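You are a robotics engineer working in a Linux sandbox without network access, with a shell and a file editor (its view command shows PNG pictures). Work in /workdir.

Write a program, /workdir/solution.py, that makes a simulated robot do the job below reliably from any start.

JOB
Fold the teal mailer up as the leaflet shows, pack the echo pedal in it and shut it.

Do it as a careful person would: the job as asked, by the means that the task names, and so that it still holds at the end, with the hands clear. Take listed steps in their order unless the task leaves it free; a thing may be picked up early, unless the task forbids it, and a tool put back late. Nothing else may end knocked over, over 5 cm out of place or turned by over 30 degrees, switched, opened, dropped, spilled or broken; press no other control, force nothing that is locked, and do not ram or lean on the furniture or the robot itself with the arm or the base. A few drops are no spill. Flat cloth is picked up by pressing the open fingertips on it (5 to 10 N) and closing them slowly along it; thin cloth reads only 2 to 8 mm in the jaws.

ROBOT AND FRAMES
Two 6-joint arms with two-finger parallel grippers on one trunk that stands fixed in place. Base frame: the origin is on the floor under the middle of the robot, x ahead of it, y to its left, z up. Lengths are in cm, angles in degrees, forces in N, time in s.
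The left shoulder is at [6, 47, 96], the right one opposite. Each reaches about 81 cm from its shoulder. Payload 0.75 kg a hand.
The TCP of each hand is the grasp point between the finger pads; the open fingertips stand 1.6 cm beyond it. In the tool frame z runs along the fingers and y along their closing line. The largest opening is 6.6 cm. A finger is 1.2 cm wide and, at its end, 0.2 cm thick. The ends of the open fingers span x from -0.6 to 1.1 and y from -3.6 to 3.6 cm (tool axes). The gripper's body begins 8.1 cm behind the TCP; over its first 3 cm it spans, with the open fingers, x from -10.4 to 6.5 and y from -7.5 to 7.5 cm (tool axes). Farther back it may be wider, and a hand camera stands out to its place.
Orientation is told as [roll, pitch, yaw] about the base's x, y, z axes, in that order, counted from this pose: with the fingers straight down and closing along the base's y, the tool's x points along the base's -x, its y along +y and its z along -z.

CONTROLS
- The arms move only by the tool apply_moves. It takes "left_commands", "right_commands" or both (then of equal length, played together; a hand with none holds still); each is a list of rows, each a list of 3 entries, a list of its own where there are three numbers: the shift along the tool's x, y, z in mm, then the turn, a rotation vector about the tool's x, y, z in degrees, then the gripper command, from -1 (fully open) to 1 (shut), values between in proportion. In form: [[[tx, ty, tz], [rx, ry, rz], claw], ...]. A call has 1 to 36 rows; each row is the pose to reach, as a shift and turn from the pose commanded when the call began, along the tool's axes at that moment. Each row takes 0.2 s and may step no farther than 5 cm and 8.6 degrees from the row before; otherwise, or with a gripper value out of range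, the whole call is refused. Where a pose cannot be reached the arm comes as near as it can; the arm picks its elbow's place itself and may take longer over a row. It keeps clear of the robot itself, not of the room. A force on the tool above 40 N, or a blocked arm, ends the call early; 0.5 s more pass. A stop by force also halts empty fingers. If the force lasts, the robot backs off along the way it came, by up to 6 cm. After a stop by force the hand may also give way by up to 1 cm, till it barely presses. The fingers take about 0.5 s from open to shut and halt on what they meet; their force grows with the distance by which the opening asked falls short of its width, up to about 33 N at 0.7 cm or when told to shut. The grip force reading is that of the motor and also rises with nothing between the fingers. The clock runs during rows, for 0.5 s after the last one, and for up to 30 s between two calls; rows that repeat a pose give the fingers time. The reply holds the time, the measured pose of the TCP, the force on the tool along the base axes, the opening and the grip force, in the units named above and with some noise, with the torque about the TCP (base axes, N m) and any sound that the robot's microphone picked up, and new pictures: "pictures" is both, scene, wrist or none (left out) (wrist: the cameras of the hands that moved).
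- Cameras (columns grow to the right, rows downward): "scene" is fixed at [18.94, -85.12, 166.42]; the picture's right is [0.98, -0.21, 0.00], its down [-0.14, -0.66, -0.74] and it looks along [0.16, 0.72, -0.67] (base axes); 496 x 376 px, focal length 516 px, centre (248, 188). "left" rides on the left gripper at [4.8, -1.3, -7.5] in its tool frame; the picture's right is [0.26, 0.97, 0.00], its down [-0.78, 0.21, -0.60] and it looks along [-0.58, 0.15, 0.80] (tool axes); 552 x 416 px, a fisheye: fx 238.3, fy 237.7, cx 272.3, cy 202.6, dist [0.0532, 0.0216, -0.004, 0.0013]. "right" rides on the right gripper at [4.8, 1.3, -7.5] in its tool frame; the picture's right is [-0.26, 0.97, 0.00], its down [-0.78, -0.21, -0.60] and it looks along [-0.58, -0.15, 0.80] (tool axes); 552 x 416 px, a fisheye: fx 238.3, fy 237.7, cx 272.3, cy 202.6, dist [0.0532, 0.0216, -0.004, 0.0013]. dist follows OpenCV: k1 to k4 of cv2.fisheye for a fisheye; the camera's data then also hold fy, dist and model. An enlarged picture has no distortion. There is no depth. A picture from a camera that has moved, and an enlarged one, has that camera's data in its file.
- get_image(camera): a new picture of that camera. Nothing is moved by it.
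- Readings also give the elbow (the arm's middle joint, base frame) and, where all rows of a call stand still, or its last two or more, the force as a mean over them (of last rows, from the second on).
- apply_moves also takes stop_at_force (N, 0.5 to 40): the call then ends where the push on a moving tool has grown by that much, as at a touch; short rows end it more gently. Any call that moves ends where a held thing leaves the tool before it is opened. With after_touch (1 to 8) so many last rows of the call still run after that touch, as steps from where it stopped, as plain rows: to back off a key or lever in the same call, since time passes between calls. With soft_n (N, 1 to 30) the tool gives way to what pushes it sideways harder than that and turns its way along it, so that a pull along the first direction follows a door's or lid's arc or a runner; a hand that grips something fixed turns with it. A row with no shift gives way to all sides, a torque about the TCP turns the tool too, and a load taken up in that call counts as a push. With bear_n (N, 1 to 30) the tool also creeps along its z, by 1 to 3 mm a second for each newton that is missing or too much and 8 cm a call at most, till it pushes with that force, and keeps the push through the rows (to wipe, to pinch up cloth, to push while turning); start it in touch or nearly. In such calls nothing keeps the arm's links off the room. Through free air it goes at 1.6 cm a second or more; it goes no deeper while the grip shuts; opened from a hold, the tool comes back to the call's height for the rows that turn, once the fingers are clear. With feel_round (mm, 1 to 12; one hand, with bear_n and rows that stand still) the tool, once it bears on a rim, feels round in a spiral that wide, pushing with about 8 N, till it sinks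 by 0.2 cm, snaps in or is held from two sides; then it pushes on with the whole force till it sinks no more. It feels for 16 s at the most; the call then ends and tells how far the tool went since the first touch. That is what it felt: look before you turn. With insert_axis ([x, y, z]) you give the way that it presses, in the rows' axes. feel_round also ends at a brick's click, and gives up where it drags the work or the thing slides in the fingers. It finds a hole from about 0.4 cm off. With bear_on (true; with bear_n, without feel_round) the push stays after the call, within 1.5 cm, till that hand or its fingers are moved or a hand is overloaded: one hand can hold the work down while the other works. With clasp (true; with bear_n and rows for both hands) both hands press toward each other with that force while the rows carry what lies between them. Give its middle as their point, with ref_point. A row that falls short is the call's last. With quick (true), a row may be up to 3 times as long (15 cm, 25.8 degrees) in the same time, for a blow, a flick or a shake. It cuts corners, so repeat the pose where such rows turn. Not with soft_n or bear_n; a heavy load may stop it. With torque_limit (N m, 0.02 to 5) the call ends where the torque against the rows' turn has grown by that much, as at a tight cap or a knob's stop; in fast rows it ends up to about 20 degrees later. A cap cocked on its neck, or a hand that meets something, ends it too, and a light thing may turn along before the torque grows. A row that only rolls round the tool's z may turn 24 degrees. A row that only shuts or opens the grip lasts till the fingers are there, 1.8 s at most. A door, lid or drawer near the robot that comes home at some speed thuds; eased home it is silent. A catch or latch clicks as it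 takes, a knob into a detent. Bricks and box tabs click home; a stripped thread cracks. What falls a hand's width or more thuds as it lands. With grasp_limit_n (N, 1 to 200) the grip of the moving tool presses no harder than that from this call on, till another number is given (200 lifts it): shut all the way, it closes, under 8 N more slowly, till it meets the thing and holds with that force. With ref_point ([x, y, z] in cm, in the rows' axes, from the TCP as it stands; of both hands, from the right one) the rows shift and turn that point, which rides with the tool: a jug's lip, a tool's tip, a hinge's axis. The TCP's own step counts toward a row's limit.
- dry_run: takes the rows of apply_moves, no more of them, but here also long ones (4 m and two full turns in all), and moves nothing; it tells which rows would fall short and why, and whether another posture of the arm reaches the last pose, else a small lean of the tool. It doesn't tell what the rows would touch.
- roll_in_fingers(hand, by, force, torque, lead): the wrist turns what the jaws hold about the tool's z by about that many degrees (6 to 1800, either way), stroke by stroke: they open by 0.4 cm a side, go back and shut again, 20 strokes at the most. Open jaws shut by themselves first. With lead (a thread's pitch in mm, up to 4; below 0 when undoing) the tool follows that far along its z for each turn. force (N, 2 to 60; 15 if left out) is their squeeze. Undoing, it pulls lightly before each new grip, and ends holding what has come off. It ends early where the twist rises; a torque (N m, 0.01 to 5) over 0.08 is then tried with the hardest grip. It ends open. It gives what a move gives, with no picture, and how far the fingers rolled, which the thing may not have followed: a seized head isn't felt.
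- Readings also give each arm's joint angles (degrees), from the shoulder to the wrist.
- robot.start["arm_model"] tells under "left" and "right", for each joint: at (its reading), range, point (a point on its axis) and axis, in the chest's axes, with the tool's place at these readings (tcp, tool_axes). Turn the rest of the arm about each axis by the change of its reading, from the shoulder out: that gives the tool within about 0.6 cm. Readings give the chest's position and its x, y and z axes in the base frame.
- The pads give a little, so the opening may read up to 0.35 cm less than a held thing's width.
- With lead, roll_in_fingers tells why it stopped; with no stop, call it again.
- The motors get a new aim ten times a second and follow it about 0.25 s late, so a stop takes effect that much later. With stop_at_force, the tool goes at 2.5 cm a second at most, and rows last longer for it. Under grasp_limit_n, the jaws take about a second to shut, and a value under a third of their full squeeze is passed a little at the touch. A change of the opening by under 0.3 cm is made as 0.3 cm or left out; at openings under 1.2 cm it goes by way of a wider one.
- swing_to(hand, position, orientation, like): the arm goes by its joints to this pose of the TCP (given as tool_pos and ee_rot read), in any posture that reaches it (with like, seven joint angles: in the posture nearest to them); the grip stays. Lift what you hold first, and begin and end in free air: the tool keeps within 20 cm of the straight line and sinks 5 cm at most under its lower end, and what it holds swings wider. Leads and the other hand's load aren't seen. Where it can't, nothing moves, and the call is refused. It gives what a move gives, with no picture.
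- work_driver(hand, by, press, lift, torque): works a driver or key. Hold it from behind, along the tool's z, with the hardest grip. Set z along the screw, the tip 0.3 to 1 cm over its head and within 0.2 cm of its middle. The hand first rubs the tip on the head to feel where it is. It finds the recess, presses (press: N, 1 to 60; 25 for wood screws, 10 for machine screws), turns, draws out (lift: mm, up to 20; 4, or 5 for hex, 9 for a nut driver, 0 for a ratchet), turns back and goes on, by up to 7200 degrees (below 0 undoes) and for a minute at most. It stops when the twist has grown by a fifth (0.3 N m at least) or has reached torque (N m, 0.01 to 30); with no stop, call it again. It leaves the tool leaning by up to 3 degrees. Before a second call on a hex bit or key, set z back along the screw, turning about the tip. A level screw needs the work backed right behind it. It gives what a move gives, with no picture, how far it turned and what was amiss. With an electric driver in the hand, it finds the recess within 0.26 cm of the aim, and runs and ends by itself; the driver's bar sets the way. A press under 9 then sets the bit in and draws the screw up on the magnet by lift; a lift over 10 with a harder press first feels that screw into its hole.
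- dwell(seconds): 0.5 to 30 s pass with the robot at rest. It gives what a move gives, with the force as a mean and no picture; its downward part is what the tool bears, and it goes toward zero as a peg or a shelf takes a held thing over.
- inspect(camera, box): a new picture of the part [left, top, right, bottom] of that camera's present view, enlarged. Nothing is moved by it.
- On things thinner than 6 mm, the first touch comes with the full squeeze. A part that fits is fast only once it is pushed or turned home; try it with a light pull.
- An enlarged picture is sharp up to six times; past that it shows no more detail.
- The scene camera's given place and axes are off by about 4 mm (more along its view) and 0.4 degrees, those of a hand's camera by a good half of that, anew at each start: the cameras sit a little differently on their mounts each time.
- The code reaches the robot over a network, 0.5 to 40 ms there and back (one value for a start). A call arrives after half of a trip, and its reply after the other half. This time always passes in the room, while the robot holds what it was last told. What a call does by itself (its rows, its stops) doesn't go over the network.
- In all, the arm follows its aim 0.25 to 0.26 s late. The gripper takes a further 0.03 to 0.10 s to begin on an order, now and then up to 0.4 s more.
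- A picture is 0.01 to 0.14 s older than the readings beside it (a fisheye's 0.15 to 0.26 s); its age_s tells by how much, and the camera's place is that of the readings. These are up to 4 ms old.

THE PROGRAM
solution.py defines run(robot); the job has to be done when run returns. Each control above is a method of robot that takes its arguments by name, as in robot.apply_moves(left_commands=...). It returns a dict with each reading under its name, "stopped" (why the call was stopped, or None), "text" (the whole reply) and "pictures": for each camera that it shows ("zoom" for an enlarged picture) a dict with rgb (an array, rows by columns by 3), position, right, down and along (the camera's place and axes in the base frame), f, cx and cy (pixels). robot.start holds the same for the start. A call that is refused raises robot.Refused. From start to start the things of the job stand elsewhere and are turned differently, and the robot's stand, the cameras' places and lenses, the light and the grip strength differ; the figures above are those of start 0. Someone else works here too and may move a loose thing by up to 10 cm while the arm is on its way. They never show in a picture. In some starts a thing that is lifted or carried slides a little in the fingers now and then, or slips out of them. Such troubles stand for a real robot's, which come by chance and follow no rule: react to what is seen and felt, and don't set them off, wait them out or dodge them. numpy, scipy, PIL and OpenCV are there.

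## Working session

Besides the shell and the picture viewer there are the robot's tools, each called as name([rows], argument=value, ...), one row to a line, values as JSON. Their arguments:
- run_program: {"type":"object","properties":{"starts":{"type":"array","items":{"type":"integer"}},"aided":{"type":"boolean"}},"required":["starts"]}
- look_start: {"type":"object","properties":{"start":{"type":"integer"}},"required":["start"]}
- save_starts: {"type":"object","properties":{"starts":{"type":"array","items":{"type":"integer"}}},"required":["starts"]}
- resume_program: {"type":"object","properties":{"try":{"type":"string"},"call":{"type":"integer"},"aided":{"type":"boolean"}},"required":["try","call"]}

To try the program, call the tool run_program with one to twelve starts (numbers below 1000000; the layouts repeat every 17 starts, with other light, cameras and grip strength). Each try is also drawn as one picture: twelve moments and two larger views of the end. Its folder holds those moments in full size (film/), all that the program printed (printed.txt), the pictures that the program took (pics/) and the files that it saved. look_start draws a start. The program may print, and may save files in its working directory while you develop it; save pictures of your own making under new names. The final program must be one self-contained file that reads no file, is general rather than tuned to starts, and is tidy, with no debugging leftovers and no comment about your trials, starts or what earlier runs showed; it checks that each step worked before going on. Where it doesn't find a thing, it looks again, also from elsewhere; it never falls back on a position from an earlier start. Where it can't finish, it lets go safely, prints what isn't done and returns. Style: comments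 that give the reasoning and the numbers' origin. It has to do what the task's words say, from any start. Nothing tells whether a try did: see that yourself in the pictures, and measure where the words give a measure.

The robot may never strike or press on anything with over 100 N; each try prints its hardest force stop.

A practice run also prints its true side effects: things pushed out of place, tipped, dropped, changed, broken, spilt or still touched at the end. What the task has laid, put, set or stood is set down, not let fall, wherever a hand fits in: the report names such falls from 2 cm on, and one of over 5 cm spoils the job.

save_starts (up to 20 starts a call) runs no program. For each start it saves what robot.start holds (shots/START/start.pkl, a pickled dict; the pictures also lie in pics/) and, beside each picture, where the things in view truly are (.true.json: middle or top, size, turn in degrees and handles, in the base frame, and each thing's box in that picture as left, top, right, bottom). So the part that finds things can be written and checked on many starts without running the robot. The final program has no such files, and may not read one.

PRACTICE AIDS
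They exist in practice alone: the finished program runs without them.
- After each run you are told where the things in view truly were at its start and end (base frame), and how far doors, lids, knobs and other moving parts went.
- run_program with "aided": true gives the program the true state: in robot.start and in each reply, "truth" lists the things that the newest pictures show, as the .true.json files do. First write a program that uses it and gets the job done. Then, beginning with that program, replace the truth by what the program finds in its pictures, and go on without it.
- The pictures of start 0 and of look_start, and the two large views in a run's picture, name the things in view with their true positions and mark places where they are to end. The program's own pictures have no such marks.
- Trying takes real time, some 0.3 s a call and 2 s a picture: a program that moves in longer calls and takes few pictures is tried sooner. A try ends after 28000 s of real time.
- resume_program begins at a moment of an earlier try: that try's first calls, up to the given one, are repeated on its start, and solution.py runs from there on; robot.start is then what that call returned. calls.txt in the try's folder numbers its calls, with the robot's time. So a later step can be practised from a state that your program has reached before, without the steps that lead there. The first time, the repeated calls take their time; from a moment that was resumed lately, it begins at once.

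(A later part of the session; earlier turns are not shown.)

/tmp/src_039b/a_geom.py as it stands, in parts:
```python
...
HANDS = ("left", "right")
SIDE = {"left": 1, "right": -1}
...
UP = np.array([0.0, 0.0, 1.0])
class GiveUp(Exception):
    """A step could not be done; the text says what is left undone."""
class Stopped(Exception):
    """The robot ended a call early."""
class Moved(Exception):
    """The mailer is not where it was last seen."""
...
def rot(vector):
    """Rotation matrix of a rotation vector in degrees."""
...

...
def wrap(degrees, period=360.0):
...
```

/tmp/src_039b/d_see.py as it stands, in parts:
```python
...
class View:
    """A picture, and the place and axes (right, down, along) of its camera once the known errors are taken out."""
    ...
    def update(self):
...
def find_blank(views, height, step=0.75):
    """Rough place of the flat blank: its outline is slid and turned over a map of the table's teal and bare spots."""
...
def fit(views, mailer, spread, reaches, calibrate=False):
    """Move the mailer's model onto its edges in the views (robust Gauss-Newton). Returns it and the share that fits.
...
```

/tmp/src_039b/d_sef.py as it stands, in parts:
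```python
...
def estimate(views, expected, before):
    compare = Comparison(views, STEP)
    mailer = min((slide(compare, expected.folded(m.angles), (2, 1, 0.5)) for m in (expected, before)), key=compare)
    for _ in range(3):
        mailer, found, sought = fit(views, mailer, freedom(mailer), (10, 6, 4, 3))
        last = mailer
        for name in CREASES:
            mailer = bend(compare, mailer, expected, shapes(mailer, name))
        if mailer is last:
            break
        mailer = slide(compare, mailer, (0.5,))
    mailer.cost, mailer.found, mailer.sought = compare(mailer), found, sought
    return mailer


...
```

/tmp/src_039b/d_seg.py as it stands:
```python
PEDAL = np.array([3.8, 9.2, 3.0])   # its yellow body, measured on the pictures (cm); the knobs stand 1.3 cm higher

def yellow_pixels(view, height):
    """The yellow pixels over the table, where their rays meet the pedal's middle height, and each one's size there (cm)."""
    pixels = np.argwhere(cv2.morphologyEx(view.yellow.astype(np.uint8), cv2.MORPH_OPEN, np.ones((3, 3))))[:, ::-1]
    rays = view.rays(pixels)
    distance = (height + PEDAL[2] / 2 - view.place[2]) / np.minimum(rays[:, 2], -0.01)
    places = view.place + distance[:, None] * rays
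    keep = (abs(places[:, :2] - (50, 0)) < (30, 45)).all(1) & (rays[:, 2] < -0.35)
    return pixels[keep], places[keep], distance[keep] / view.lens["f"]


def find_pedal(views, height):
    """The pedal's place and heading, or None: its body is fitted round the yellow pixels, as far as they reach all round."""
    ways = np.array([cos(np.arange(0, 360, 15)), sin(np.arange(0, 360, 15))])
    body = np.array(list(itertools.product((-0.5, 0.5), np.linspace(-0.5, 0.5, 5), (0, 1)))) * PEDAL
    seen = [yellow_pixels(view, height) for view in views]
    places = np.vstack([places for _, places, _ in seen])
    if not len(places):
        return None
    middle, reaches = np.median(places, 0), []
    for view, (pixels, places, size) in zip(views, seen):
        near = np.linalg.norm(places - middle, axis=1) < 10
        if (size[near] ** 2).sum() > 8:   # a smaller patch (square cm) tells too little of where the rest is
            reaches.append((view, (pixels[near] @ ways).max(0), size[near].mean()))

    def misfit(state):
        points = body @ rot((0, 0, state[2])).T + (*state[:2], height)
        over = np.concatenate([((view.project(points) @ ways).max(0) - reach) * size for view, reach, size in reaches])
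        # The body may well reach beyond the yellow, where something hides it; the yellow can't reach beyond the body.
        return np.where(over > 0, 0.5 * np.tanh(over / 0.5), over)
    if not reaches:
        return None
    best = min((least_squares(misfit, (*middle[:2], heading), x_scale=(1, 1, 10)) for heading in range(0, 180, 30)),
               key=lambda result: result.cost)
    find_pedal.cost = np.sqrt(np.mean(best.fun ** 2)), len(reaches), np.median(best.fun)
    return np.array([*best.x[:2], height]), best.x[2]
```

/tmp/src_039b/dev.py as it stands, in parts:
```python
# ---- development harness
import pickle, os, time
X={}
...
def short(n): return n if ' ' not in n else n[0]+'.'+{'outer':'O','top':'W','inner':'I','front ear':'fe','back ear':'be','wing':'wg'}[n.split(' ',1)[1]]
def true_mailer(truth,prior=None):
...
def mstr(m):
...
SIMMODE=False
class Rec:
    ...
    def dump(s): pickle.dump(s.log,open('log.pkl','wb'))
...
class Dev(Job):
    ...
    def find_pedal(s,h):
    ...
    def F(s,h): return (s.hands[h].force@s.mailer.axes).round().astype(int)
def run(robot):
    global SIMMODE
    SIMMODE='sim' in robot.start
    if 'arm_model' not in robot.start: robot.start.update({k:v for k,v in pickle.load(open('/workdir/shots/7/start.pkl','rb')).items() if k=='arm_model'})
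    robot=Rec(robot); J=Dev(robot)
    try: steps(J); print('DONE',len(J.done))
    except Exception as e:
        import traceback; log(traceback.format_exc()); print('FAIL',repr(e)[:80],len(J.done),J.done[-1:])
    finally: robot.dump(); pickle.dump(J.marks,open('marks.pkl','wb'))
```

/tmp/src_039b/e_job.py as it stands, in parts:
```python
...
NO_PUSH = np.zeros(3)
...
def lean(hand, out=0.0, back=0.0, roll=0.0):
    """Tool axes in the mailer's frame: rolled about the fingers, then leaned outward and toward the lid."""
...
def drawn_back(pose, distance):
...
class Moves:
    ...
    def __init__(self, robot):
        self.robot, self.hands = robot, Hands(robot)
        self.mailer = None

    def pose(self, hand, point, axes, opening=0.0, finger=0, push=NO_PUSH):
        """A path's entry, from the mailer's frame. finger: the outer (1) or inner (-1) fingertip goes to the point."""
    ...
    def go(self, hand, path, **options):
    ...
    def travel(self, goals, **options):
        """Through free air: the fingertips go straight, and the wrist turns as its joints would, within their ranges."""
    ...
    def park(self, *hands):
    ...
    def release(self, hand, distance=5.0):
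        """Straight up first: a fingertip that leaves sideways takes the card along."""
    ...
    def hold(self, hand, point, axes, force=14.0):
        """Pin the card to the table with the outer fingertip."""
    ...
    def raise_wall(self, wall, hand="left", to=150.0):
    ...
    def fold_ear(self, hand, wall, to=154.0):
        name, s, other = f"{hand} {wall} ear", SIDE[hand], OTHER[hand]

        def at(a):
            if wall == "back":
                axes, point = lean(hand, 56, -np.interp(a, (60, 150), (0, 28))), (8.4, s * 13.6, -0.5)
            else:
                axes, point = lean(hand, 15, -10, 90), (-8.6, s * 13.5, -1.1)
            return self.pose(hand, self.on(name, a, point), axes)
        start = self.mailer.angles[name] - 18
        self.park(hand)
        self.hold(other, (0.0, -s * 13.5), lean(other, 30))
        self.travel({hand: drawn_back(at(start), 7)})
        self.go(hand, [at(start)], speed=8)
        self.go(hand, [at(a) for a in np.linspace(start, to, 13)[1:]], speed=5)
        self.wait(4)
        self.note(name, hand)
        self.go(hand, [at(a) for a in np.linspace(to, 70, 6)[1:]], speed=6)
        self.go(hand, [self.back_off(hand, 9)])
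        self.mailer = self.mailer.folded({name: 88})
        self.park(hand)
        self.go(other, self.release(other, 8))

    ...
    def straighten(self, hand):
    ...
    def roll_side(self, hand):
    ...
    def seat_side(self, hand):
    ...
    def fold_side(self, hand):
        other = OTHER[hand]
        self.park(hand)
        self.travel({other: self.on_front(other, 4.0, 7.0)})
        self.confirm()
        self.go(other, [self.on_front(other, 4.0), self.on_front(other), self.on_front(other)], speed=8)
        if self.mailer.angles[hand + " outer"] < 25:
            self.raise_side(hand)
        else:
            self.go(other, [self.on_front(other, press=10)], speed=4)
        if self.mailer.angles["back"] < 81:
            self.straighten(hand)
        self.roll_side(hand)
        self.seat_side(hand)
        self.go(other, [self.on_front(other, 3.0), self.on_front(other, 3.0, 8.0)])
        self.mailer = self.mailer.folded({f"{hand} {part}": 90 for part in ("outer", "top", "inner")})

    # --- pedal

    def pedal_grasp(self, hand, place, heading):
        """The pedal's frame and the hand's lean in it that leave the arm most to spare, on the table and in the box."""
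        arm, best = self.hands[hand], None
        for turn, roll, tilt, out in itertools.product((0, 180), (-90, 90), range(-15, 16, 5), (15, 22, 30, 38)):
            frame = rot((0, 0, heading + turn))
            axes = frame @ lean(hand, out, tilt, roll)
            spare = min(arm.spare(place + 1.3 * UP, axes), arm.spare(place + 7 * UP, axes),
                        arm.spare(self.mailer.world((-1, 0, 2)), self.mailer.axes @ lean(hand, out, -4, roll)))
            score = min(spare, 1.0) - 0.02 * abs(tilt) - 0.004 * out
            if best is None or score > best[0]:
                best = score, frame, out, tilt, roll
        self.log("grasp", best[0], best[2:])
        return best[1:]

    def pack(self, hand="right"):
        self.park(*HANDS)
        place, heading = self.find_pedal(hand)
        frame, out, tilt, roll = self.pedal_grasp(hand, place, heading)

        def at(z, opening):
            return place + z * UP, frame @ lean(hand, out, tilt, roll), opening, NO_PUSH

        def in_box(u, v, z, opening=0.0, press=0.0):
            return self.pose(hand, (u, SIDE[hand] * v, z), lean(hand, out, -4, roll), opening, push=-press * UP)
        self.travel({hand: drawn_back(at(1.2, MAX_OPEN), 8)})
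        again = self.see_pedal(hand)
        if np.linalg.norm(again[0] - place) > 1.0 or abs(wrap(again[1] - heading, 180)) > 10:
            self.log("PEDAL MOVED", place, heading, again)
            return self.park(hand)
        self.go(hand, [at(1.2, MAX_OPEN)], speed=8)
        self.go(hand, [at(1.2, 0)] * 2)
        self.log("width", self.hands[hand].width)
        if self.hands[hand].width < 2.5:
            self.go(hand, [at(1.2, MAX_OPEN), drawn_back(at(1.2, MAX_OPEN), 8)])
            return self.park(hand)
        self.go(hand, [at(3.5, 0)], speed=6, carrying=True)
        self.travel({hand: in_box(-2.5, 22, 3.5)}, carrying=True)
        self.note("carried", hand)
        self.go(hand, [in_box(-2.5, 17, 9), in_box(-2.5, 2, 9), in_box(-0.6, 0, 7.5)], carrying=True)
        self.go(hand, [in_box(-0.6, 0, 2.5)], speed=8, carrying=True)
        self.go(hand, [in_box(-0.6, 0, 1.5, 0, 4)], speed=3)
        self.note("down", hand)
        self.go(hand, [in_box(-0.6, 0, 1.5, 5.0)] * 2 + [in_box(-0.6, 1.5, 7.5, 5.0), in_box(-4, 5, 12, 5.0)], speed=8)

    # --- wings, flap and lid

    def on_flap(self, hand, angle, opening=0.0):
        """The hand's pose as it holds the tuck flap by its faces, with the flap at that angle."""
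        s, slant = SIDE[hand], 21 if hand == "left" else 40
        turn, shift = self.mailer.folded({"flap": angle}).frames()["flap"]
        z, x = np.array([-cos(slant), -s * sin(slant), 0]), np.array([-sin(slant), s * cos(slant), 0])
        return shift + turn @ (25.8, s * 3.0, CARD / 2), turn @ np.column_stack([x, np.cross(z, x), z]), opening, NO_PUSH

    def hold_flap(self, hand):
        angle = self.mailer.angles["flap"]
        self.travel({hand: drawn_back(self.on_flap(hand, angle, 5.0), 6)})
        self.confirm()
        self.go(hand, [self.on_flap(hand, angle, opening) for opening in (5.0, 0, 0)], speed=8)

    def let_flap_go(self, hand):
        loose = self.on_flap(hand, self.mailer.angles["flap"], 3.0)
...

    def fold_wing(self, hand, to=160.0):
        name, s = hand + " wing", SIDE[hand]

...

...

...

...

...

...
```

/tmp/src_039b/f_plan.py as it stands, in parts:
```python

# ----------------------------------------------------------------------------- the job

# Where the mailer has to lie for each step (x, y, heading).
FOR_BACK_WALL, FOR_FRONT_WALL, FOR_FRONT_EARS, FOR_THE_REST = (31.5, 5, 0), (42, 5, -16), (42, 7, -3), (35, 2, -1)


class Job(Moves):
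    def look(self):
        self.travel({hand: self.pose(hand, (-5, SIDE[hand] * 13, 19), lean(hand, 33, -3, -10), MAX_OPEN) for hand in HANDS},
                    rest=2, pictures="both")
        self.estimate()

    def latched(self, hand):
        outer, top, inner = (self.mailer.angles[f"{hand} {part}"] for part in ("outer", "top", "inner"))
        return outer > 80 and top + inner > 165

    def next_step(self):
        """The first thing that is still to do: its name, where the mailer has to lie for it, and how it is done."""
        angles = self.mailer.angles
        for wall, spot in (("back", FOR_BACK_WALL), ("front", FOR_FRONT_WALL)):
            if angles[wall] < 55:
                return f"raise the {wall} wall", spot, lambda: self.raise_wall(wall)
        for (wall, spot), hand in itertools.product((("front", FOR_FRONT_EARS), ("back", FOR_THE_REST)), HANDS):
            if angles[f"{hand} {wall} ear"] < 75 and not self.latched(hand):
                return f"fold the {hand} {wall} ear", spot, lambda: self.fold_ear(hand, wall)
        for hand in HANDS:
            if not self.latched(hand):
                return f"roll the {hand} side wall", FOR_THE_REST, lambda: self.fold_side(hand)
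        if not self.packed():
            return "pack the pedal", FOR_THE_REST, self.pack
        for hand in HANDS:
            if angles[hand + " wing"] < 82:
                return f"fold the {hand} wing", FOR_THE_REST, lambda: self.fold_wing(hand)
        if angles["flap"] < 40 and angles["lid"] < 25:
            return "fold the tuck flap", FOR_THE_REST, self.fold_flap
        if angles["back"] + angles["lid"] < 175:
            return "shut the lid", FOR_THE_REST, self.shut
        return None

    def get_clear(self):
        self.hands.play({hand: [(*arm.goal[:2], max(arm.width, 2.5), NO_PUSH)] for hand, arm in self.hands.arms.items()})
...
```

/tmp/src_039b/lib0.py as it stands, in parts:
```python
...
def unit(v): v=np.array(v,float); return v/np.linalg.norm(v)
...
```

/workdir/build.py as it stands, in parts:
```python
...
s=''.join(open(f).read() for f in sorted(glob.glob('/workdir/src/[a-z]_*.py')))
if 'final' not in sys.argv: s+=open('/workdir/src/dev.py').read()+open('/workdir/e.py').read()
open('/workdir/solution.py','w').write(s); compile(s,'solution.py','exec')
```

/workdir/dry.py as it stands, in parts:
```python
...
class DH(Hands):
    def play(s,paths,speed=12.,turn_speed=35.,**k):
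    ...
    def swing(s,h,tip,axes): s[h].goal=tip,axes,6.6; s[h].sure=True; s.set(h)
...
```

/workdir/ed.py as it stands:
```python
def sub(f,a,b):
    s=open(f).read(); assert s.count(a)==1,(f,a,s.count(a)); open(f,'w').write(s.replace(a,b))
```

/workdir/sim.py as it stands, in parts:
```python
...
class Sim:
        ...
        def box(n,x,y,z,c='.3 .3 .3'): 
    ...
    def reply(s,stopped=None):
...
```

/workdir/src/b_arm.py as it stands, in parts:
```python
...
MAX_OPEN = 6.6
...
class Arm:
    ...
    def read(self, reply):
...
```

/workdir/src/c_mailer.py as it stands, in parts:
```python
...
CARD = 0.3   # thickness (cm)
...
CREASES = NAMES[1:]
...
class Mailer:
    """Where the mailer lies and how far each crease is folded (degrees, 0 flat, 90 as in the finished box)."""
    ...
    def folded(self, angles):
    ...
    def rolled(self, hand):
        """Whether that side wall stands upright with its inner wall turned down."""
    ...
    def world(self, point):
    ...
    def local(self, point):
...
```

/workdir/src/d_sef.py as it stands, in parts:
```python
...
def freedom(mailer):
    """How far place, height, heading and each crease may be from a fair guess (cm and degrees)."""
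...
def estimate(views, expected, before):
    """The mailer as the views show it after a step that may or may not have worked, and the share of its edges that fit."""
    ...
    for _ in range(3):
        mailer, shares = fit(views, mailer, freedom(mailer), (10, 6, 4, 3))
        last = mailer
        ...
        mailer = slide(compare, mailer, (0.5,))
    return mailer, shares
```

```bash
cd /workdir && python - <<'E'
from ed import sub
sub('src/d_sef.py',"mailer, shares = fit(views","mailer, found, sought = fit(views")
sub('src/d_sef.py',"    return mailer, shares\n","    near = [view.arm is not None for view in views]\n    return mailer, found[near].sum() / max(sought[near].sum(), 1)\n")
s=open('src/d_seg.py').read()
s=s.replace('''def find_pedal(views, height):
    """The pedal's place and heading, or None: its body is fitted round the yellow pixels, as far as they reach all round."""''','''def find_pedal(views, height, known=None):
    """The pedal's place and heading, or None: its body is fitted round the yellow pixels, as far as they reach all round.

    A partly hidden pedal fits in many ways, so a known place is kept as long as no yellow lies beyond it.
    """''')
s=s.replace('''    if not reaches:
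        return None
''','''    if not reaches:
        return None
    if known and misfit((*known[0][:2], known[1])).min() > -1.0:
        return known
''').replace("    find_pedal.cost = np.sqrt(np.mean(best.fun ** 2)), len(reaches), np.median(best.fun)\n","")
s=s.replace('''    body = np.array(list(itertools.product((-0.5, 0.5), np.linspace(-0.5, 0.5, 5), (0, 1)))) * PEDAL
''','').replace("points = body @ rot((0, 0, state[2])).T + (*state[:2], height)","points = pedal_points((*state[:2], height), state[2])")
s=s.replace('''def yellow_pixels(''','''def pedal_points(place, heading):
    """Points along the long edges of the pedal's body."""
    return np.array(list(itertools.product((-0.5, 0.5), np.linspace(-0.5, 0.5, 5), (0, 1)))) * PEDAL @ rot((0, 0, heading)).T + place


def yellow_pixels(''')
open('src/d_seg.py','w').write(s)

# ---- moves
sub('src/e_job.py','''        self.mailer = None

''','''        self.scene_error = np.zeros(6)
        self.mailer = self.pedal = None
        self.clicks = collections.Counter()   # heard while each side wall was being rolled

    def views(self, cameras=("left", "right", "scene")):
        return [View(self.robot.get_image(camera=name)["pictures"][name], self.hands.arms.get(name), self.scene_error)
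                for name in cameras]

    def confirm(self):
        """A last look before the hands go down: someone may have moved the mailer while they were on their way."""
        mailer, found, sought = fit(self.views(), self.mailer, freedom(self.mailer), (8, 5, 3))
        self.log("confirm", np.linalg.norm(mailer.place - self.mailer.place).round(2), (found.sum() / sought.sum()).round(2))
        if np.linalg.norm(mailer.place - self.mailer.place) > 0.6 or found.sum() < 0.5 * sought.sum():
            raise Moved()

''')
sub('src/e_job.py','''        if self.mailer.angles["back"] < 81:
            self.straighten(hand)
        self.roll_side(hand)
        self.seat_side(hand)
''','''        if self.mailer.angles["back"] < (76 if self.mailer.rolled(other) else 81):
            self.straighten(hand)
        heard = self.hands.clicks
        try:
            self.roll_side(hand)
            self.seat_side(hand)
        finally:
            self.clicks[hand] += self.hands.clicks - heard
''')
sub('src/e_job.py',"""        start = self.mailer.angles[name] - 18
        self.park(hand)
        self.hold(other, (0.0""","""        start = self.mailer.angles[name] - 18 if self.mailer.angles[name] > 25 else -18
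        self.park(hand)
        self.hold(other, (0.0""")
s=open('src/e_job.py').read()
a=s.index("    # --- pedal"); b=s.index("    # --- wings, flap and lid")
s=s[:a]+'''    # --- pedal

    def look_down(self, hand, place):
        """Bring the hand's camera over a spot of the table, and look for the pedal."""
        arm = self.hands[hand]
        way = unit((*(place - arm.shoulder)[:2], 0))
        axes = rot((0, 0, np.degrees(np.arctan2(way[1], way[0])))) @ lean(hand, 0, -22)
        self.travel({hand: (place - 10 * way + 17 * UP, axes, MAX_OPEN, NO_PUSH)}, rest=2)
        return find_pedal(self.views((hand, "scene")), place[2])

    def seek_pedal(self):
        """Look where the pedal was last seen, then over the rest of the table. Returns the hand on its side."""
        spots = [self.mailer.place * UP + (x, y, 0) for y in (-22, 22) for x in (55, 38)] + [self.mailer.place]
        for place in ([self.pedal[0]] if self.pedal else []) + spots:
            hand = "left" if self.mailer.local(place)[1] > 9 else "right"
            self.park(*HANDS)
            if pedal := self.look_down(hand, place):
                self.pedal = pedal
                return "left" if self.mailer.local(pedal[0])[1] > 9 else "right"
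        raise GiveUp("pack the pedal, which is not to be seen")

    def pedal_grasp(self, hand):
        """The hand's axes on the pedal, and over the box, that leave the arm most to spare in both places."""
        arm, (place, heading), best = self.hands[hand], self.pedal, (-np.inf,)
        for turn, roll, tilt, out in itertools.product((0, 180), (-90, 90), range(-15, 16, 5), (15, 22, 30, 38)):
            axes, in_box = rot((0, 0, heading + turn)) @ lean(hand, out, tilt, roll), lean(hand, out, -4, roll)
            spare = min(arm.spare(place + 1.3 * UP, axes), arm.spare(place + 7 * UP, axes),
                        arm.spare(self.mailer.world((-1, 0, 2)), self.mailer.axes @ in_box))
            best = max(best, (min(spare, 1.0) - 0.02 * abs(tilt) - 0.004 * out, axes, in_box), key=lambda option: option[0])
        self.log("grasp", best[0])
        return best[1:]

    def holds_pedal(self, hand):
        return 2.5 < self.hands[hand].width < 5.5 and self.hands[hand].command[2] == 0

    def take_pedal(self, hand):
        """Take it across its middle, clear of knobs and footswitch. Returns the hand's axes for the box."""
        for _ in range(4):
            (place, heading), (axes, in_box) = self.pedal, self.pedal_grasp(hand)
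            self.travel({hand: drawn_back((place + 1.2 * UP, axes, MAX_OPEN), 8)}, rest=2)
            self.pedal = find_pedal(self.views((hand,)), place[2])
            self.log("pedal", place, heading, self.pedal)
            if self.pedal is None:
                break
            if np.linalg.norm(self.pedal[0] - place) < 1.2 and abs(wrap(self.pedal[1] - heading, 180)) < 10:
                tip, axes = self.pedal[0] + 1.2 * UP, rot((0, 0, wrap(self.pedal[1] - heading, 180))) @ axes
                self.go(hand, [(tip, axes, MAX_OPEN, NO_PUSH)], speed=8)
                self.go(hand, [(tip, axes, 0.0, NO_PUSH)] * 2)
                self.log("width", self.hands[hand].width)
                if self.holds_pedal(hand):
                    return in_box
                self.go(hand, [(tip, axes, MAX_OPEN, NO_PUSH)])
                break
        raise Moved()

    def carry(self, hand, path, **options):
        self.go(hand, path, carrying=True, **options)
        if not self.holds_pedal(hand):
            raise Stopped("the pedal slipped out")

    def lift_pedal(self, hand):
        """Only as high as needed, so that it would not fall far: over the walls, or just off the table."""
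        tip, axes, _ = self.hands[hand].goal
        u, v, _ = self.mailer.local(tip)
        self.carry(hand, [(tip + (7.8 if abs(u) < 12 and abs(v) < 16 else 2.3) * UP, axes, 0.0, NO_PUSH)], speed=6)

    def set_pedal_down(self, hand, place, axes):
        """Lower it till the ground bears it, and open only a little: in the box there is not much room."""
        tip = place + 1.2 * UP
        self.carry(hand, [(tip + UP, axes, 0.0, NO_PUSH)], speed=8)
        self.carry(hand, [(tip, axes, 0.0, -4 * UP)], speed=3)
        self.note("down", hand)
        self.go(hand, [(tip, axes, 5.0, NO_PUSH)] * 2 + [drawn_back((tip, axes, 5.0), 6.5)], speed=8)

    def put_pedal_aside(self, hand):
        """Set the pedal that the hand holds down at the table's side, beyond the hands' ways round the mailer."""
        tip, axes, _ = self.hands[hand].goal
        place = self.mailer.place * UP + (55, 29 * SIDE[hand], 0)
        self.carry(hand, [(np.array([*place[:2], tip[2]]), axes, 0.0, NO_PUSH)])
        self.set_pedal_down(hand, place, axes)
        self.pedal = place, self.pedal[1]

    def pedal_in_the_way(self):
        """Whether it lies where the hands' bodies sweep low beside the mailer, or where the flat lid is slid."""
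        x, y, _ = pedal_points(*self.pedal).T
        return (x < np.select([abs(y) > 36, abs(y) > 17, abs(y) > 12], [0, 46.5, 52], 61)).any()

    def clear_the_way(self):
        hand = self.seek_pedal()
        if self.pedal_in_the_way():
            self.take_pedal(hand)
            self.lift_pedal(hand)
            self.put_pedal_aside(hand)

    def pack(self):
        hand = self.seek_pedal()
        axes = self.take_pedal(hand)

        def at(u, v, z):
            return self.pose(hand, (u, SIDE[hand] * v, z), axes)
        self.lift_pedal(hand)
        u, v, z = self.mailer.local(self.hands[hand].goal[0])
        if z < 5:
            # Round the upright lid, if the pedal lay behind it, and low till beside the box.
            for point in [(u, 24, z)] * (u > 0 and abs(v) < 16) + [(-2.5, 22, z)]:
                self.travel({hand: at(*point)}, carrying=True)
            self.note("carried", hand)
            self.carry(hand, [at(-2.5, 17, 9)])
        self.carry(hand, [at(-2.5, 2, 9), at(-0.6, 0, 7.5)])
        self.set_pedal_down(hand, *at(-0.6, 0, CARD)[:2])
        self.go(hand, [self.pose(hand, (-4, SIDE[hand] * 5, 12), axes, 5.0)], speed=8)

'''+s[b:]
open('src/e_job.py','w').write(s)
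open('src/f_plan.py','w').write('''

# ----------------------------------------------------------------------------- the job

TABLE = 74.0   # a first guess at the table's height; the calibration measures it
# The left hand's poses for the calibration (x, y, height; lean), which the right one mirrors. Every joint takes
# widely different angles in them, and the blank stays in view.
CALIBRATION = [((30, 18, 22), (0, 0, -20)), ((34, 16, 14), (25, -8, 30)), ((32, 14, 14), (30, 15, -50)),
               ((38, 16, 14), (-5, 10, -90)), ((30, 16, 12), (-5, -25, -60)), ((36, 18, 14), (40, -10, -10)),
               ((34, 18, 18), (0, 10, 20))]
# Where the mailer has to lie for each step (x, y, heading).
FOR_BACK_WALL, FOR_FRONT_WALL, FOR_FRONT_EARS, FOR_THE_REST = (31.5, 5, 0), (42, 5, -16), (42, 7, -3), (35, 2, -1)


class Job(Moves):
    def __init__(self, robot):
        super().__init__(robot)
        self.tries, self.packed = collections.Counter(), False

    def calibrate(self):
        """Find the flat blank and, with it as a gauge, the errors of the joints' readings and of the cameras."""
        for hand in HANDS:
            self.hands.swing(hand, np.array([30, SIDE[hand] * 22, TABLE + 24]), lean(hand, 0, 0, -20))
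        for _ in range(3):
            views = []
            for (x, y, z), angles in CALIBRATION:
                self.hands.play({hand: [(np.array([x, SIDE[hand] * y, TABLE + z]), lean(hand, *angles), MAX_OPEN, NO_PUSH)]
                                 for hand in HANDS}, rest=2)
                views += self.views(HANDS) if views else self.views()
            blank = find_blank(views[:3], TABLE) or find_blank(views, TABLE)
            if blank:
                spread = np.array([2, 2, 1, 5] + [0] * len(CREASES))
                self.mailer, found, sought = fit(views, blank, spread, (40, 30, 20, 12, 8, 5, 4, 4), calibrate=True)
                for arm in self.hands.arms.values():
                    arm.goal = arm.pose() + (MAX_OPEN,)
                self.log("cal", found.sum(), (found / np.maximum(sought, 1)).round(2))
                # If the blank was moved meanwhile, some of the views disagree with the others.
                if found.sum() > 1000 and (found > 0.55 * sought - 20).all():
                    self.pedal = find_pedal(views[-4:], self.mailer.place[2]) or find_pedal(views, self.mailer.place[2])
                    return
        raise GiveUp("find the mailer")

    def look(self, before):
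        """See what the last step has done. A mailer that is seen badly or far from where it was gets another look."""
        for u, v, z in (-5, 13, 19), (-5, 13, 19), (-3, 9, 24), (0, 18, 22):
            frame = Mailer(np.clip(self.mailer.place, (28, -8, 0), (45, 12, 200)), np.clip(self.mailer.heading, -25, 25))
            self.travel({hand: (frame.world((u, SIDE[hand] * v, z)), frame.axes @ lean(hand, 33, -3, -10), MAX_OPEN, NO_PUSH)
                         for hand in HANDS}, rest=2)
            views, expected = self.views(), self.mailer
            mailer, share = estimate(views, expected, before)
            self.log("share", round(share, 2))
            if share > 0.45:
                self.mailer = mailer
                if np.linalg.norm(mailer.place - expected.place) < 4:
                    break
        else:
            raise GiveUp("make the mailer out")
        if mailer.angles["lid"] < 25 or not self.packed:
            self.pedal = find_pedal(views, mailer.place[2], self.pedal) or self.pedal
            self.packed = bool(self.pedal) and (abs(mailer.local(pedal_points(*self.pedal))[:, :2]) < (6.5, 10)).all()

    def latched(self, hand):
        """A side wall whose tabs stand on the base looks finished too, so both tabs must have been heard to click."""
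        return self.mailer.rolled(hand) and (self.clicks[hand] >= 2 or self.tries[f"roll the {hand} side wall"] >= 3)

    def next_step(self):
        """The first thing that is still to do: its name, where the mailer has to lie for it, and how it is done."""
        angles = self.mailer.angles
        for wall, spot in (("back", FOR_BACK_WALL), ("front", FOR_FRONT_WALL)):
            if angles[wall] < 55:
                return f"raise the {wall} wall", spot, lambda: self.raise_wall(wall)
        for (wall, spot), hand in itertools.product((("front", FOR_FRONT_EARS), ("back", FOR_THE_REST)), HANDS):
            if angles[f"{hand} {wall} ear"] < 75 and not self.mailer.rolled(hand):
                return f"fold the {hand} {wall} ear", spot, lambda: self.fold_ear(hand, wall)
        for hand in HANDS:
            if not self.latched(hand):
                return f"roll the {hand} side wall", FOR_THE_REST, lambda: self.fold_side(hand)
        if not self.packed:
            return "pack the pedal", FOR_THE_REST, self.pack
        if angles["back"] + angles["lid"] > 172:
            return None
        for hand in HANDS:
            if angles[hand + " wing"] < 80:
                return f"fold the {hand} wing", FOR_THE_REST, lambda: self.fold_wing(hand)
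        if angles["flap"] < 40 and angles["lid"] < 25:
            return "fold the tuck flap", FOR_THE_REST, self.fold_flap
        return "shut the lid", FOR_THE_REST, self.shut

    def get_clear(self):
        """Set down or let go of whatever the hands hold, and draw them back."""
        for hand in HANDS:
            if self.holds_pedal(hand):
                self.lift_pedal(hand)
                self.put_pedal_aside(hand)
        self.hands.play({hand: [(*arm.goal[:2], min(max(arm.width + 0.7, 2.5), MAX_OPEN), NO_PUSH)] for hand, arm in self.hands.arms.items()})
        self.hands.play({hand: self.release(hand, 8) for hand in HANDS}, speed=6)

    def attempt(self, action):
        """Do a step and look at the outcome. After a stop the hands get clear first."""
        before = self.mailer
        for actions in [(action,)] + [(self.get_clear,)] * 4:
            try:
                for step in actions:
                    step()
                return self.look(before)
            except (Stopped, Moved, self.robot.Refused) as why:
                self.log("interrupted", repr(why))
        raise GiveUp("get the hands free")

    def work(self):
        self.calibrate()
        while step := self.next_step():
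            name, spot, action = step
            boxed = self.mailer.rolled("left") or self.mailer.rolled("right")
            if not self.packed and name != "pack the pedal" and self.pedal and self.pedal_in_the_way():
                name, action = "move the pedal out of the way", self.clear_the_way
            elif np.hypot(*(self.mailer.place[:2] - spot[:2])) > 2.2 or abs(self.mailer.heading - spot[2]) > 6:
                move = self.pull if boxed else self.drag
                name, action = "move the mailer to " + name, lambda: move(spot[:2], spot[2])
            self.tries[name] += 1
            self.begin(name)
            if self.tries[name] > 4:
                raise GiveUp(name)
            self.attempt(action)
''')
E
cat > /tmp/newdev.py <<'E'
class Dev(Job):
    bias=np.zeros(3); dh=0.; m0=np.zeros(3); tm=None; said=None; done=(); marks=()
    log=staticmethod(log)
    def truth(s,r=None):
        r=r or s.hands.reply
        if 'sim' in r: s.tm=r['sim']
        elif r.get('truth'): s.tm=true_mailer(r['truth'],s.tm)
        return s.tm
    def snap(s,cam):
        if 'sim' in s.hands.reply: return s.truth()
        return s.truth(s.robot.get_image(camera=cam)) if X.get('notes',1) else None
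    def note(s,t,cam):
        m=s.snap(cam); H=s.hands; p=s.said=s.said or Mailer([0,0,0],0); out=[]
        if m:
            if np.hypot(*(m.place-p.place)[:2])>.25 or abs(m.heading-p.heading)>1: out.append(f"[{m.place[0]:.1f} {m.place[1]:.1f} h{m.heading:.0f}]"); p.place,p.heading=m.place,m.heading
            if getattr(m,'tilt',0): out.append(f'TILT{m.tilt}')
            for n,a in m.angles.items():
                if abs(a-p.angles[n])>=1.5: out.append(f"{short(n)}{a:.0f}"); p.angles[n]=a
        for h in HANDS:
            e=s.mailer.local(H[h].pose()[0])-s.mailer.local(H[h].goal[0])
            if abs(e).max()>.55: out.append(f"{h[0]}{e.round(1)}F{s.F(h)}".replace('  ',' '))
        log('   ',s.robot.n,t,*out,f'w{H[cam].width:.2f}')
    def mark(s,kind,*a): s.marks+=((kind,len(s.robot.log)-1,(s.mailer.place,s.mailer.heading,s.mailer.angles) if s.mailer else None,*a),)
    def views(s,cameras=('left','right','scene')):
        V=Job.views(s,cameras); T={t['name']:t for n,k,r in s.robot.log[-len(cameras):] for t in r.get('truth') or []}
        s.mark(sys._getframe(1).f_code.co_name,cameras); s.truth({'truth':list(T.values())}); return V
    def cal(s,p): return s.m0+rot((0,0,s.dh))@(np.array([p[0],p[1],74.])-s.m0)+s.bias
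    def look(s,before):
        s.tm=s.tm.folded({n:a for n,a in s.mailer.angles.items() if 'ear' not in n}) if s.tm else None
        Job.look(s,before); m,t=s.mailer,s.tm; out=''
        if t:
            d=m.place-s.cal(t.place); out=' ERR'+' '.join(([f"[{d[0]:.2f} {d[1]:.2f} h{m.heading-t.heading-s.dh:.1f}]"] if np.hypot(*d[:2])>.3 or abs(m.heading-t.heading-s.dh)>1 else [])+[f"{short(n)}{t.angles[n]:.0f}" for n in t.seen if abs(m.angles[n]-t.angles[n])>7]); s.said=Mailer(t.place,t.heading,t.angles)
        log(s.robot.n,'look',mstr(m)+(out if len(out)>4 else ''),'packed' if s.packed else ''); s.save()
    def begin(s,name): s.done+=(name,); log('==',name,f"t{s.hands.reply['t']:.0f}"); assert s.robot.stops<X.get('stops',6) and len(s.done)<X.get('steps',40)
    def calibrate(s):
        if s.mailer: return
        Job.calibrate(s); m,t=s.mailer,s.tm
        if t: s.bias=m.place-t.place; s.dh=m.heading-t.heading; s.m0=t.place
        log('cal',mstr(m),s.bias,round(s.dh,2),s.pedal); s.save()
    def save(s):
        if 'sim' in s.hands.reply: return
        pickle.dump(({k:v for k,v in s.__dict__.items() if k not in('hands','mailer','tm','said','robot')},{h:a.__dict__ for h,a in s.hands.arms.items()},[(m.place,m.heading,m.angles) for m in (s.mailer,s.tm or s.mailer)],s.robot.__dict__.get('pedal')),open(f'ck{s.robot.n}.pkl','wb'))
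    def load(s,name,n):
        d,arms,ms,s.robot.pedal=pickle.load(open(f'/workdir/runs/{name}/ck{n}.pkl','rb')); s.__dict__.update(d); s.done=s.marks=()
        for h in HANDS: s.hands[h].__dict__.update(arms[h])
        s.mailer,s.tm=[Mailer(*m) for m in ms]; s.robot.n=n
    def F(s,h): return (s.hands[h].force@s.mailer.axes).round().astype(int)
E
python - <<'E'
s=open('/workdir/src/dev.py').read()
a=s.index('CAL=[('); b=s.index('def run(robot):')
s=s[:a]+open('/tmp/newdev.py').read()+s[b:]
s=s.replace("import pickle, os, time","import pickle, os, time, sys")
open('/workdir/src/dev.py','w').write(s)
E
cd /workdir; python build.py && cat s1.py ls.sh mx.sh dry.py t5.py; grep -n "get_image\|def \|class " sim.py | head -50
```

```text
from sim import *
import os,time; os.chdir('/tmp')
S=loadsol(); R=Sim(S,**{**S.SIM,**eval('dict(%s)'%os.environ.get('P',''))}); t=time.time(); S.X=eval('dict(%s)'%os.environ.get('X',''))
try: S.run(R)
finally:
    if len(sys.argv)>2: R.sheet(float(sys.argv[1]),float(sys.argv[2]),8,getattr(S,'EYES',[(-40,-12,25),(5,50,25)]),at=getattr(S,'AT',(0,3,6)))
cd /workdir; python3 build.py && python3 s1.py "$@" | sed 's/[lr].f[+-]|base:[0-9]* \?//g' | grep -v '^ *\[[0-9]* t[0-9]*\] *$'
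# usage: sh mx.sh N "X1" "X2" ... (tail N lines of each; P=... for sim parameters)
cd /workdir; python3 build.py; n=$1; shift; i=0
for x in "$@"; do i=$((i+1)); (echo "== $x"; X="$x" python3 s1.py 2>&1 | sed 's/[lr].f[+-]|base:[0-9]* \?//g' | grep -v '^ *\[[0-9]* t[0-9]*\] *$' | tail -$n) > /tmp/mx$i.txt & [ $((i%2)) = 0 ] && wait; done; wait
for k in $(seq $i); do cat /tmp/mx$k.txt; done
import glob,pickle,sys,numpy as np
exec(''.join(open(f).read() for f in sorted(glob.glob('/workdir/src/[a-z]_*.py'))))
np.set_printoptions(precision=1,suppress=True,linewidth=200)
START=pickle.load(open('/workdir/shots/7/start.pkl','rb'))
class R:
    start=START
def boxpts(x,y,z): return np.array(list(itertools.product(np.linspace(*x,3),np.linspace(*y,5),np.linspace(*z,2))))
BODY=np.vstack([boxpts((-2,2),(-7.5,7.5),(-11,-8.1)),boxpts((-2.5,2.5),(-3.5,3.5),(-21,-11)),boxpts((2,6.5),(-2.5,2.5),(-10,-6.5)),boxpts((-10.4,-2),(-2.3,2.3),(-16,-11))])
def pts(tip,axes,op):
    f=np.array([(x,sg*(y+op/2),z) for sg in(1,-1) for z,xs,ys in ((1.6,(-.28,.78),(0,.15)),(-3.5,(-1.4,1.9),(.49,2.42)),(-8.1,(-1.6,2),(.9,3.2))) for x in xs for y in ys])
    return tip+(np.vstack([BODY,f])-TIP)@axes.T
class DH(Hands):
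    def play(s,paths,speed=12.,turn_speed=35.,**k):
        rows=s.spread(paths,2.,8.)
        for h in paths:
            s.rec+=[(h,s.tag,*r[:3]) for r in rows[h][1:]]; s[h].goal,s[h].push=rows[h][-1][:3],rows[h][-1][3]; s.set(h)
    def set(s,h):
        a=s[h]; tip,axes,op=a.goal; a.tcp,a.axes,a.width=tip-axes@TIP,axes,max(op,.2); a.joints=a.solve(tip,axes)[0]; a.force=np.array([0,0,20.])
    def swing(s,h,tip,axes): s[h].goal=tip,axes,6.6; s[h].sure=True; s.set(h)
class Dry(Job):
    def __init__(s,m):
        s.hands=DH(R); s.hands.rec=[]; s.hands.tag=''; s.mailer=m; s.pedal=None
        for h in HANDS: s.hands.swing(h,*s.look_pose(h)[:2]) if hasattr(s,'look_pose') else s.hands.swing(h,*s.pose(h,(-5,SIDE[h]*13,19),lean(h,33,-3,-10))[:2])
    def note(s,t,*a): s.hands.tag=t
    def log(s,*a): pass
    def confirm(s,*a,**k): pass
    def wait(s,t): pass
S0={};S1={'back':78};S2={'back':75,'front':84};S3={**S2,**{f'{h} {w} ear':88 for h in HANDS for w in('front','back')}}
S4={**S3,'back':85,'front':90,**{f'{h} {p}':90 for h in HANDS for p in('outer','top','inner')}};S5={**S4,'left wing':89,'right wing':89};S6={**S5,'flap':54}
STEPS={'back':(S0,lambda J:J.raise_wall('back')),'front':(S1,lambda J:J.raise_wall('front')),
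 'learB':(S2,lambda J:J.fold_ear('left','back')),'learF':(S2,lambda J:J.fold_ear('left','front')),'rearB':(S2,lambda J:J.fold_ear('right','back')),'rearF':(S2,lambda J:J.fold_ear('right','front')),
 'lside':(S3,lambda J:J.fold_side('left')),'rside':({**S3,'back':84},lambda J:J.fold_side('right')),'lwing':(S4,lambda J:J.fold_wing('left')),'rwing':(S4,lambda J:J.fold_wing('right')),'flap':(S5,lambda J:J.fold_flap()),'shut':(S6,lambda J:J.shut())}
def rehearse(step,x,y,h):
    ang,act=STEPS[step]; J=Dry(Mailer([x,y,74],h).folded(ang)); act(J); return J
def margins(J):
    out={}
    def m(k,v,tag): out[k]=min(out.get(k,(1e9,)),(round(float(v),1),tag))
    P=[]
    for h,tag,tip,axes,op in J.hands.rec:
        q,sl=J.hands[h].solve(tip,axes); t=h[0]+':'+tag
        m('q2',70-q[1],t);m('q4',175-abs(q[3]),t);m('q5',q[4],t);m('q5hi',126-q[4],t);m('q6',175-abs(q[5]),t);m('slack',sl,t)
        p=pts(tip,axes,op); P.append(p); m('plat',np.maximum(p[:,0]-18,p[:,2]-82.8).min(),t); m('leaf',61-p[p[:,2]<96,0].max(initial=0),t)
    return out,np.vstack(P)
def zone(P,z=79.3):
    L=P[P[:,2]<z]; return {x:round(float(L[L[:,0]>x,1].min(initial=99)),1) for x in(30,40,43,46,49,52,55)}
if __name__=='__main__':
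    spot=dict(back=(32.5,1,0),front=(42,5,-14),learB=(42,9,0),learF=(42,9,0),rearB=(42,9,0),rearF=(42,9,0),shut=(35,2,0))
    for s in STEPS:
        o,P=margins(rehearse(s,*spot.get(s,(36,2,0)))); print(s,' '.join(f'{k}={v[0]}({v[1]})' for k,v in o.items() if v[0]<dict(q2=10,q4=30,q5=30,q5hi=10,q6=20,slack=3,plat=4,leaf=4)[k]),list(zone(P).values()))
from dry import *
spot=dict(back=(31.5,5,0),front=(42,5,-16),learF=(42,7,-4),rearF=(42,7,-4))
for s in STEPS:
    J=rehearse(s,*spot.get(s,(35,2,-2))); o,P=margins(J)
    Q={h:np.array([J.hands[h].solve(t,a)[0] for hh,_,t,a,_ in J.hands.rec if hh==h]) for h in HANDS}
    L=P[P[:,2]<79.3]
    print(s,' '.join(f'{k}={v[0]}({v[1]})' for k,v in o.items() if v[0]<dict(q2=10,q4=30,q5=30,q5hi=10,q6=20,slack=3,plat=4,leaf=3)[k]),'lowx %.0f'%L[L[:,1]<-12,0].max(initial=0),*[f"{h[0]} q4 {Q[h][:,3].min():.0f}..{Q[h][:,3].max():.0f} q6 {Q[h][:,5].min():.0f}..{Q[h][:,5].max():.0f}" for h in HANDS])
4:def loadsol():
6:class Refused(Exception): pass
7:def f(v): return ' '.join('%.6g'%x for x in np.ravel(v))
9:class Sim:
11:    def __init__(s,S,place=(32,1),heading=0,angles=None,pedal=(56,-22,30),**par):
13:        def mesh(n,v): meshes.append(f'<mesh name="{n}" vertex="{f(np.array(v)/100)}"/>'); return n
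14:        def panel(n):
28:        def box(n,x,y,z,c='.3 .3 .3'): 
64:    def mailer(s):
67:    def reply(s,stopped=None):
74:    def forces(s,note=False):
87:    def aim(s,h,p,R):
91:    def go(s,target,T,stop=40):
101:    def plastic(s,q,r,dt):
104:    def finish(s,ok):
113:    def apply_moves(s,left_commands=None,right_commands=None,stop_at_force=40,**k):
124:    def swing_to(s,hand,position,orientation,like=None):
127:    def dwell(s,seconds):
129:    def near(s):
138:    def render(s,qpos,eye,at=None,w=330,h=250,fov=50):
156:    def sheet(s,t0,t1,n,eyes,name='/workdir/m1.png',cols=4,**k):
```

```bash
cd /workdir && python build.py && wc -l solution.py && sed -n 60,72p sim.py && tail -60 src/f_plan.py | head -30 && tail -14 src/dev.py
```

```text
1555 solution.py
            q=np.array([50,6,100,0,75,30.]); d.qpos[s.aq[h]]=d.ctrl[7*k:7*k+6]=np.radians(q-[0,0,90,0,0,0])
            d.joint(h[0]+'.f+').qpos=d.joint(h[0]+'.f-').qpos=d.ctrl[7*k+6]=.033
        mujoco.mj_forward(m,d); s.start={**base,**s.reply()}
        for h in S.HANDS: s.arm[h]=S.Arm(h,s.start); s.cmd[h]=s.arm[h].command[:2]
    def mailer(s):
        b=s.d.body('base'); R=b.xmat.reshape(3,3)
        M=s.S.Mailer(b.xpos*100,np.degrees(np.arctan2(R[1,0],R[0,0])),zip(s.S.CREASES,np.degrees(s.d.qpos[s.cq]))); M.tilt=round(np.degrees(np.arccos(min(1,R[2,2])))); return M
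    def reply(s,stopped=None):
        r={'t':s.d.time,'stopped':stopped,'text':'','pictures':{},'sim':s.mailer(),'sim_pedal':(s.d.body('pedal').xpos*100,s.d.body('pedal').xmat.reshape(3,3).copy())}
        for h in s.S.HANDS:
            b=s.d.body(h); r[h+'_tool_pos']=b.xpos*100; r[h+'_ee_rot']=Ro.from_matrix(b.xmat.reshape(3,3)@s.S.DOWN).as_euler('xyz',degrees=True)
            r[h+'_joint angles']=np.insert(np.degrees(s.d.qpos[s.aq[h]])+[0,0,90,0,0,0],2,0); r[h+'_gripper_width']=200*s.d.joint(h[0]+'.f+').qpos[0]
            r[h+'_wrist_force']=s.F[h]; r[h+'_gripper_force']=0

    def next_step(self):
        """The first thing that is still to do: its name, where the mailer has to lie for it, and how it is done."""
        angles = self.mailer.angles
        for wall, spot in (("back", FOR_BACK_WALL), ("front", FOR_FRONT_WALL)):
            if angles[wall] < 55:
                return f"raise the {wall} wall", spot, lambda: self.raise_wall(wall)
        for (wall, spot), hand in itertools.product((("front", FOR_FRONT_EARS), ("back", FOR_THE_REST)), HANDS):
            if angles[f"{hand} {wall} ear"] < 75 and not self.mailer.rolled(hand):
                return f"fold the {hand} {wall} ear", spot, lambda: self.fold_ear(hand, wall)
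        for hand in HANDS:
            if not self.latched(hand):
                return f"roll the {hand} side wall", FOR_THE_REST, lambda: self.fold_side(hand)
        if not self.packed:
            return "pack the pedal", FOR_THE_REST, self.pack
        if angles["back"] + angles["lid"] > 172:
            return None
        for hand in HANDS:
            if angles[hand + " wing"] < 80:
                return f"fold the {hand} wing", FOR_THE_REST, lambda: self.fold_wing(hand)
        if angles["flap"] < 40 and angles["lid"] < 25:
            return "fold the tuck flap", FOR_THE_REST, self.fold_flap
        return "shut the lid", FOR_THE_REST, self.shut

    def get_clear(self):
        """Set down or let go of whatever the hands hold, and draw them back."""
        for hand in HANDS:
            if self.holds_pedal(hand):
                self.lift_pedal(hand)
                self.put_pedal_aside(hand)
    def load(s,name,n):
        d,arms,ms,s.robot.pedal=pickle.load(open(f'/workdir/runs/{name}/ck{n}.pkl','rb')); s.__dict__.update(d); s.done=s.marks=()
        for h in HANDS: s.hands[h].__dict__.update(arms[h])
        s.mailer,s.tm=[Mailer(*m) for m in ms]; s.robot.n=n
    def F(s,h): return (s.hands[h].force@s.mailer.axes).round().astype(int)
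def run(robot):
    global SIMMODE
    SIMMODE='sim' in robot.start
    if 'arm_model' not in robot.start: robot.start.update({k:v for k,v in pickle.load(open('/workdir/shots/7/start.pkl','rb')).items() if k=='arm_model'})
    robot=Rec(robot); J=Dev(robot)
    try: steps(J); print('DONE',len(J.done))
    except Exception as e:
        import traceback; log(traceback.format_exc()); print('FAIL',repr(e)[:80],len(J.done),J.done[-1:])
    finally: robot.dump(); pickle.dump(J.marks,open('marks.pkl','wb'))
```

```bash
cd /workdir && python - <<'E'
from ed import sub
sub('src/dev.py',"""    robot=Rec(robot); J=Dev(robot)
""","""    robot=Rec(robot); J=Dev(robot)
    if SIMMODE:
        def tp(*a):
            p,R=J.hands.reply['sim_pedal']; return np.array([*p[:2],74.]),np.degrees(np.arctan2(R[1,0],R[0,0]))+90
        def tm(): m=J.truth(); return Mailer([*m.place[:2],74],m.heading,m.angles)
        J.views=lambda *a:[]; J.clicks.update(left=2,right=2)
        globals().update(find_pedal=tp,estimate=lambda *a:(tm(),1.),find_blank=lambda *a:tm(),fit=lambda *a,**k:(tm(),np.array([2000]),np.array([2000])))
""")
E
cat > e.py <<'E'
SIM=dict(place=(35.9,0),heading=-27,mu_card=.7,mu_finger=1.5,pedal=(47,-21.4,9))
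def steps(J):
    J.work()
E
time sh ls.sh 2>&1 | cut -c1-170 | grep -v "^confirm\|^share" | tail -120
```

```text
cal 2000 [1.]
cal [35.90 -0.00 h-27.0]  [0.   0.   0.01] 0.0 (array([ 46.96, -21.52,  74.  ]), np.float64(98.67762758508161))
== move the pedal out of the way t22
grasp 0.94
pedal [ 46.97 -21.52  74.  ] 98.6190107916967 (array([ 46.97, -21.52,  74.  ]), np.float64(98.6004740507511))
   [14 t34] r.f+|pedal:33 r.f-|pedal:33
width 4.383297778348772
    18 down [35.9 -0.0 h-27] w4.38
Traceback (most recent call last):
  File "/workdir/solution.py", line 1555, in run
    try: steps(J); print('DONE',len(J.done))
         ~~~~~^^^
  File "/workdir/solution.py", line 1561, in steps
    J.work()
    ~~~~~~^^
  File "/workdir/solution.py", line 1436, in work
    self.attempt(action)
    ~~~~~~~~~~~~^^^^^^^^
  File "/workdir/solution.py", line 1417, in attempt
    return self.look(before)
           ~~~~~~~~~^^^^^^^^
  File "/workdir/solution.py", line 1528, in look
    d=m.place-s.cal(t.place); out=' ERR'+' '.join(([f"[{d[0]:.2f} {d[1]:.2f} h{m.heading-t.heading-s.dh:.1f}]"] if np.hypot(*d[:2])>.3 or abs(m.heading-t.heading-s.dh)>1 
                                                                                                                                                                          
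AttributeError: 'Mailer' object has no attribute 'seen'

FAIL AttributeError("'Mailer' object has no attribute 'seen'") 1 ('move the pedal out of the way',)
real	0m29.037s
user	0m28.816s
sys	0m0.138s
```

```bash
cd /workdir && sed -i "s/for n in t.seen if abs/for n in getattr(t,'seen',()) if abs/" src/dev.py && time sh ls.sh 2>&1 | cut -c1-170 | grep "^==\|look\|Error\|FAIL\|DONE\|STOP\|interr\|File\|down\|carried" | tail -70
```

```text
== move the pedal out of the way t22
    18 down [35.9 -0.0 h-27] w4.38
20 look [35.90 -0.04 h-27.0]  
== move the mailer to raise the back wall t45
  File "/workdir/solution.py", line 1555, in run
    try: steps(J); print('DONE',len(J.done))
  File "/workdir/solution.py", line 1561, in steps
  File "/workdir/solution.py", line 1436, in work
  File "/workdir/solution.py", line 1416, in attempt
  File "/workdir/solution.py", line 1431, in <lambda>
  File "/workdir/solution.py", line 889, in drag
TypeError: can't multiply sequence by non-int of type 'numpy.bool'
FAIL TypeError("can't multiply sequence by non-int of type 'numpy.bool'") 2 ('move the mailer to raise the back wall',)
real	0m19.776s
user	0m19.932s
sys	0m0.046s
```

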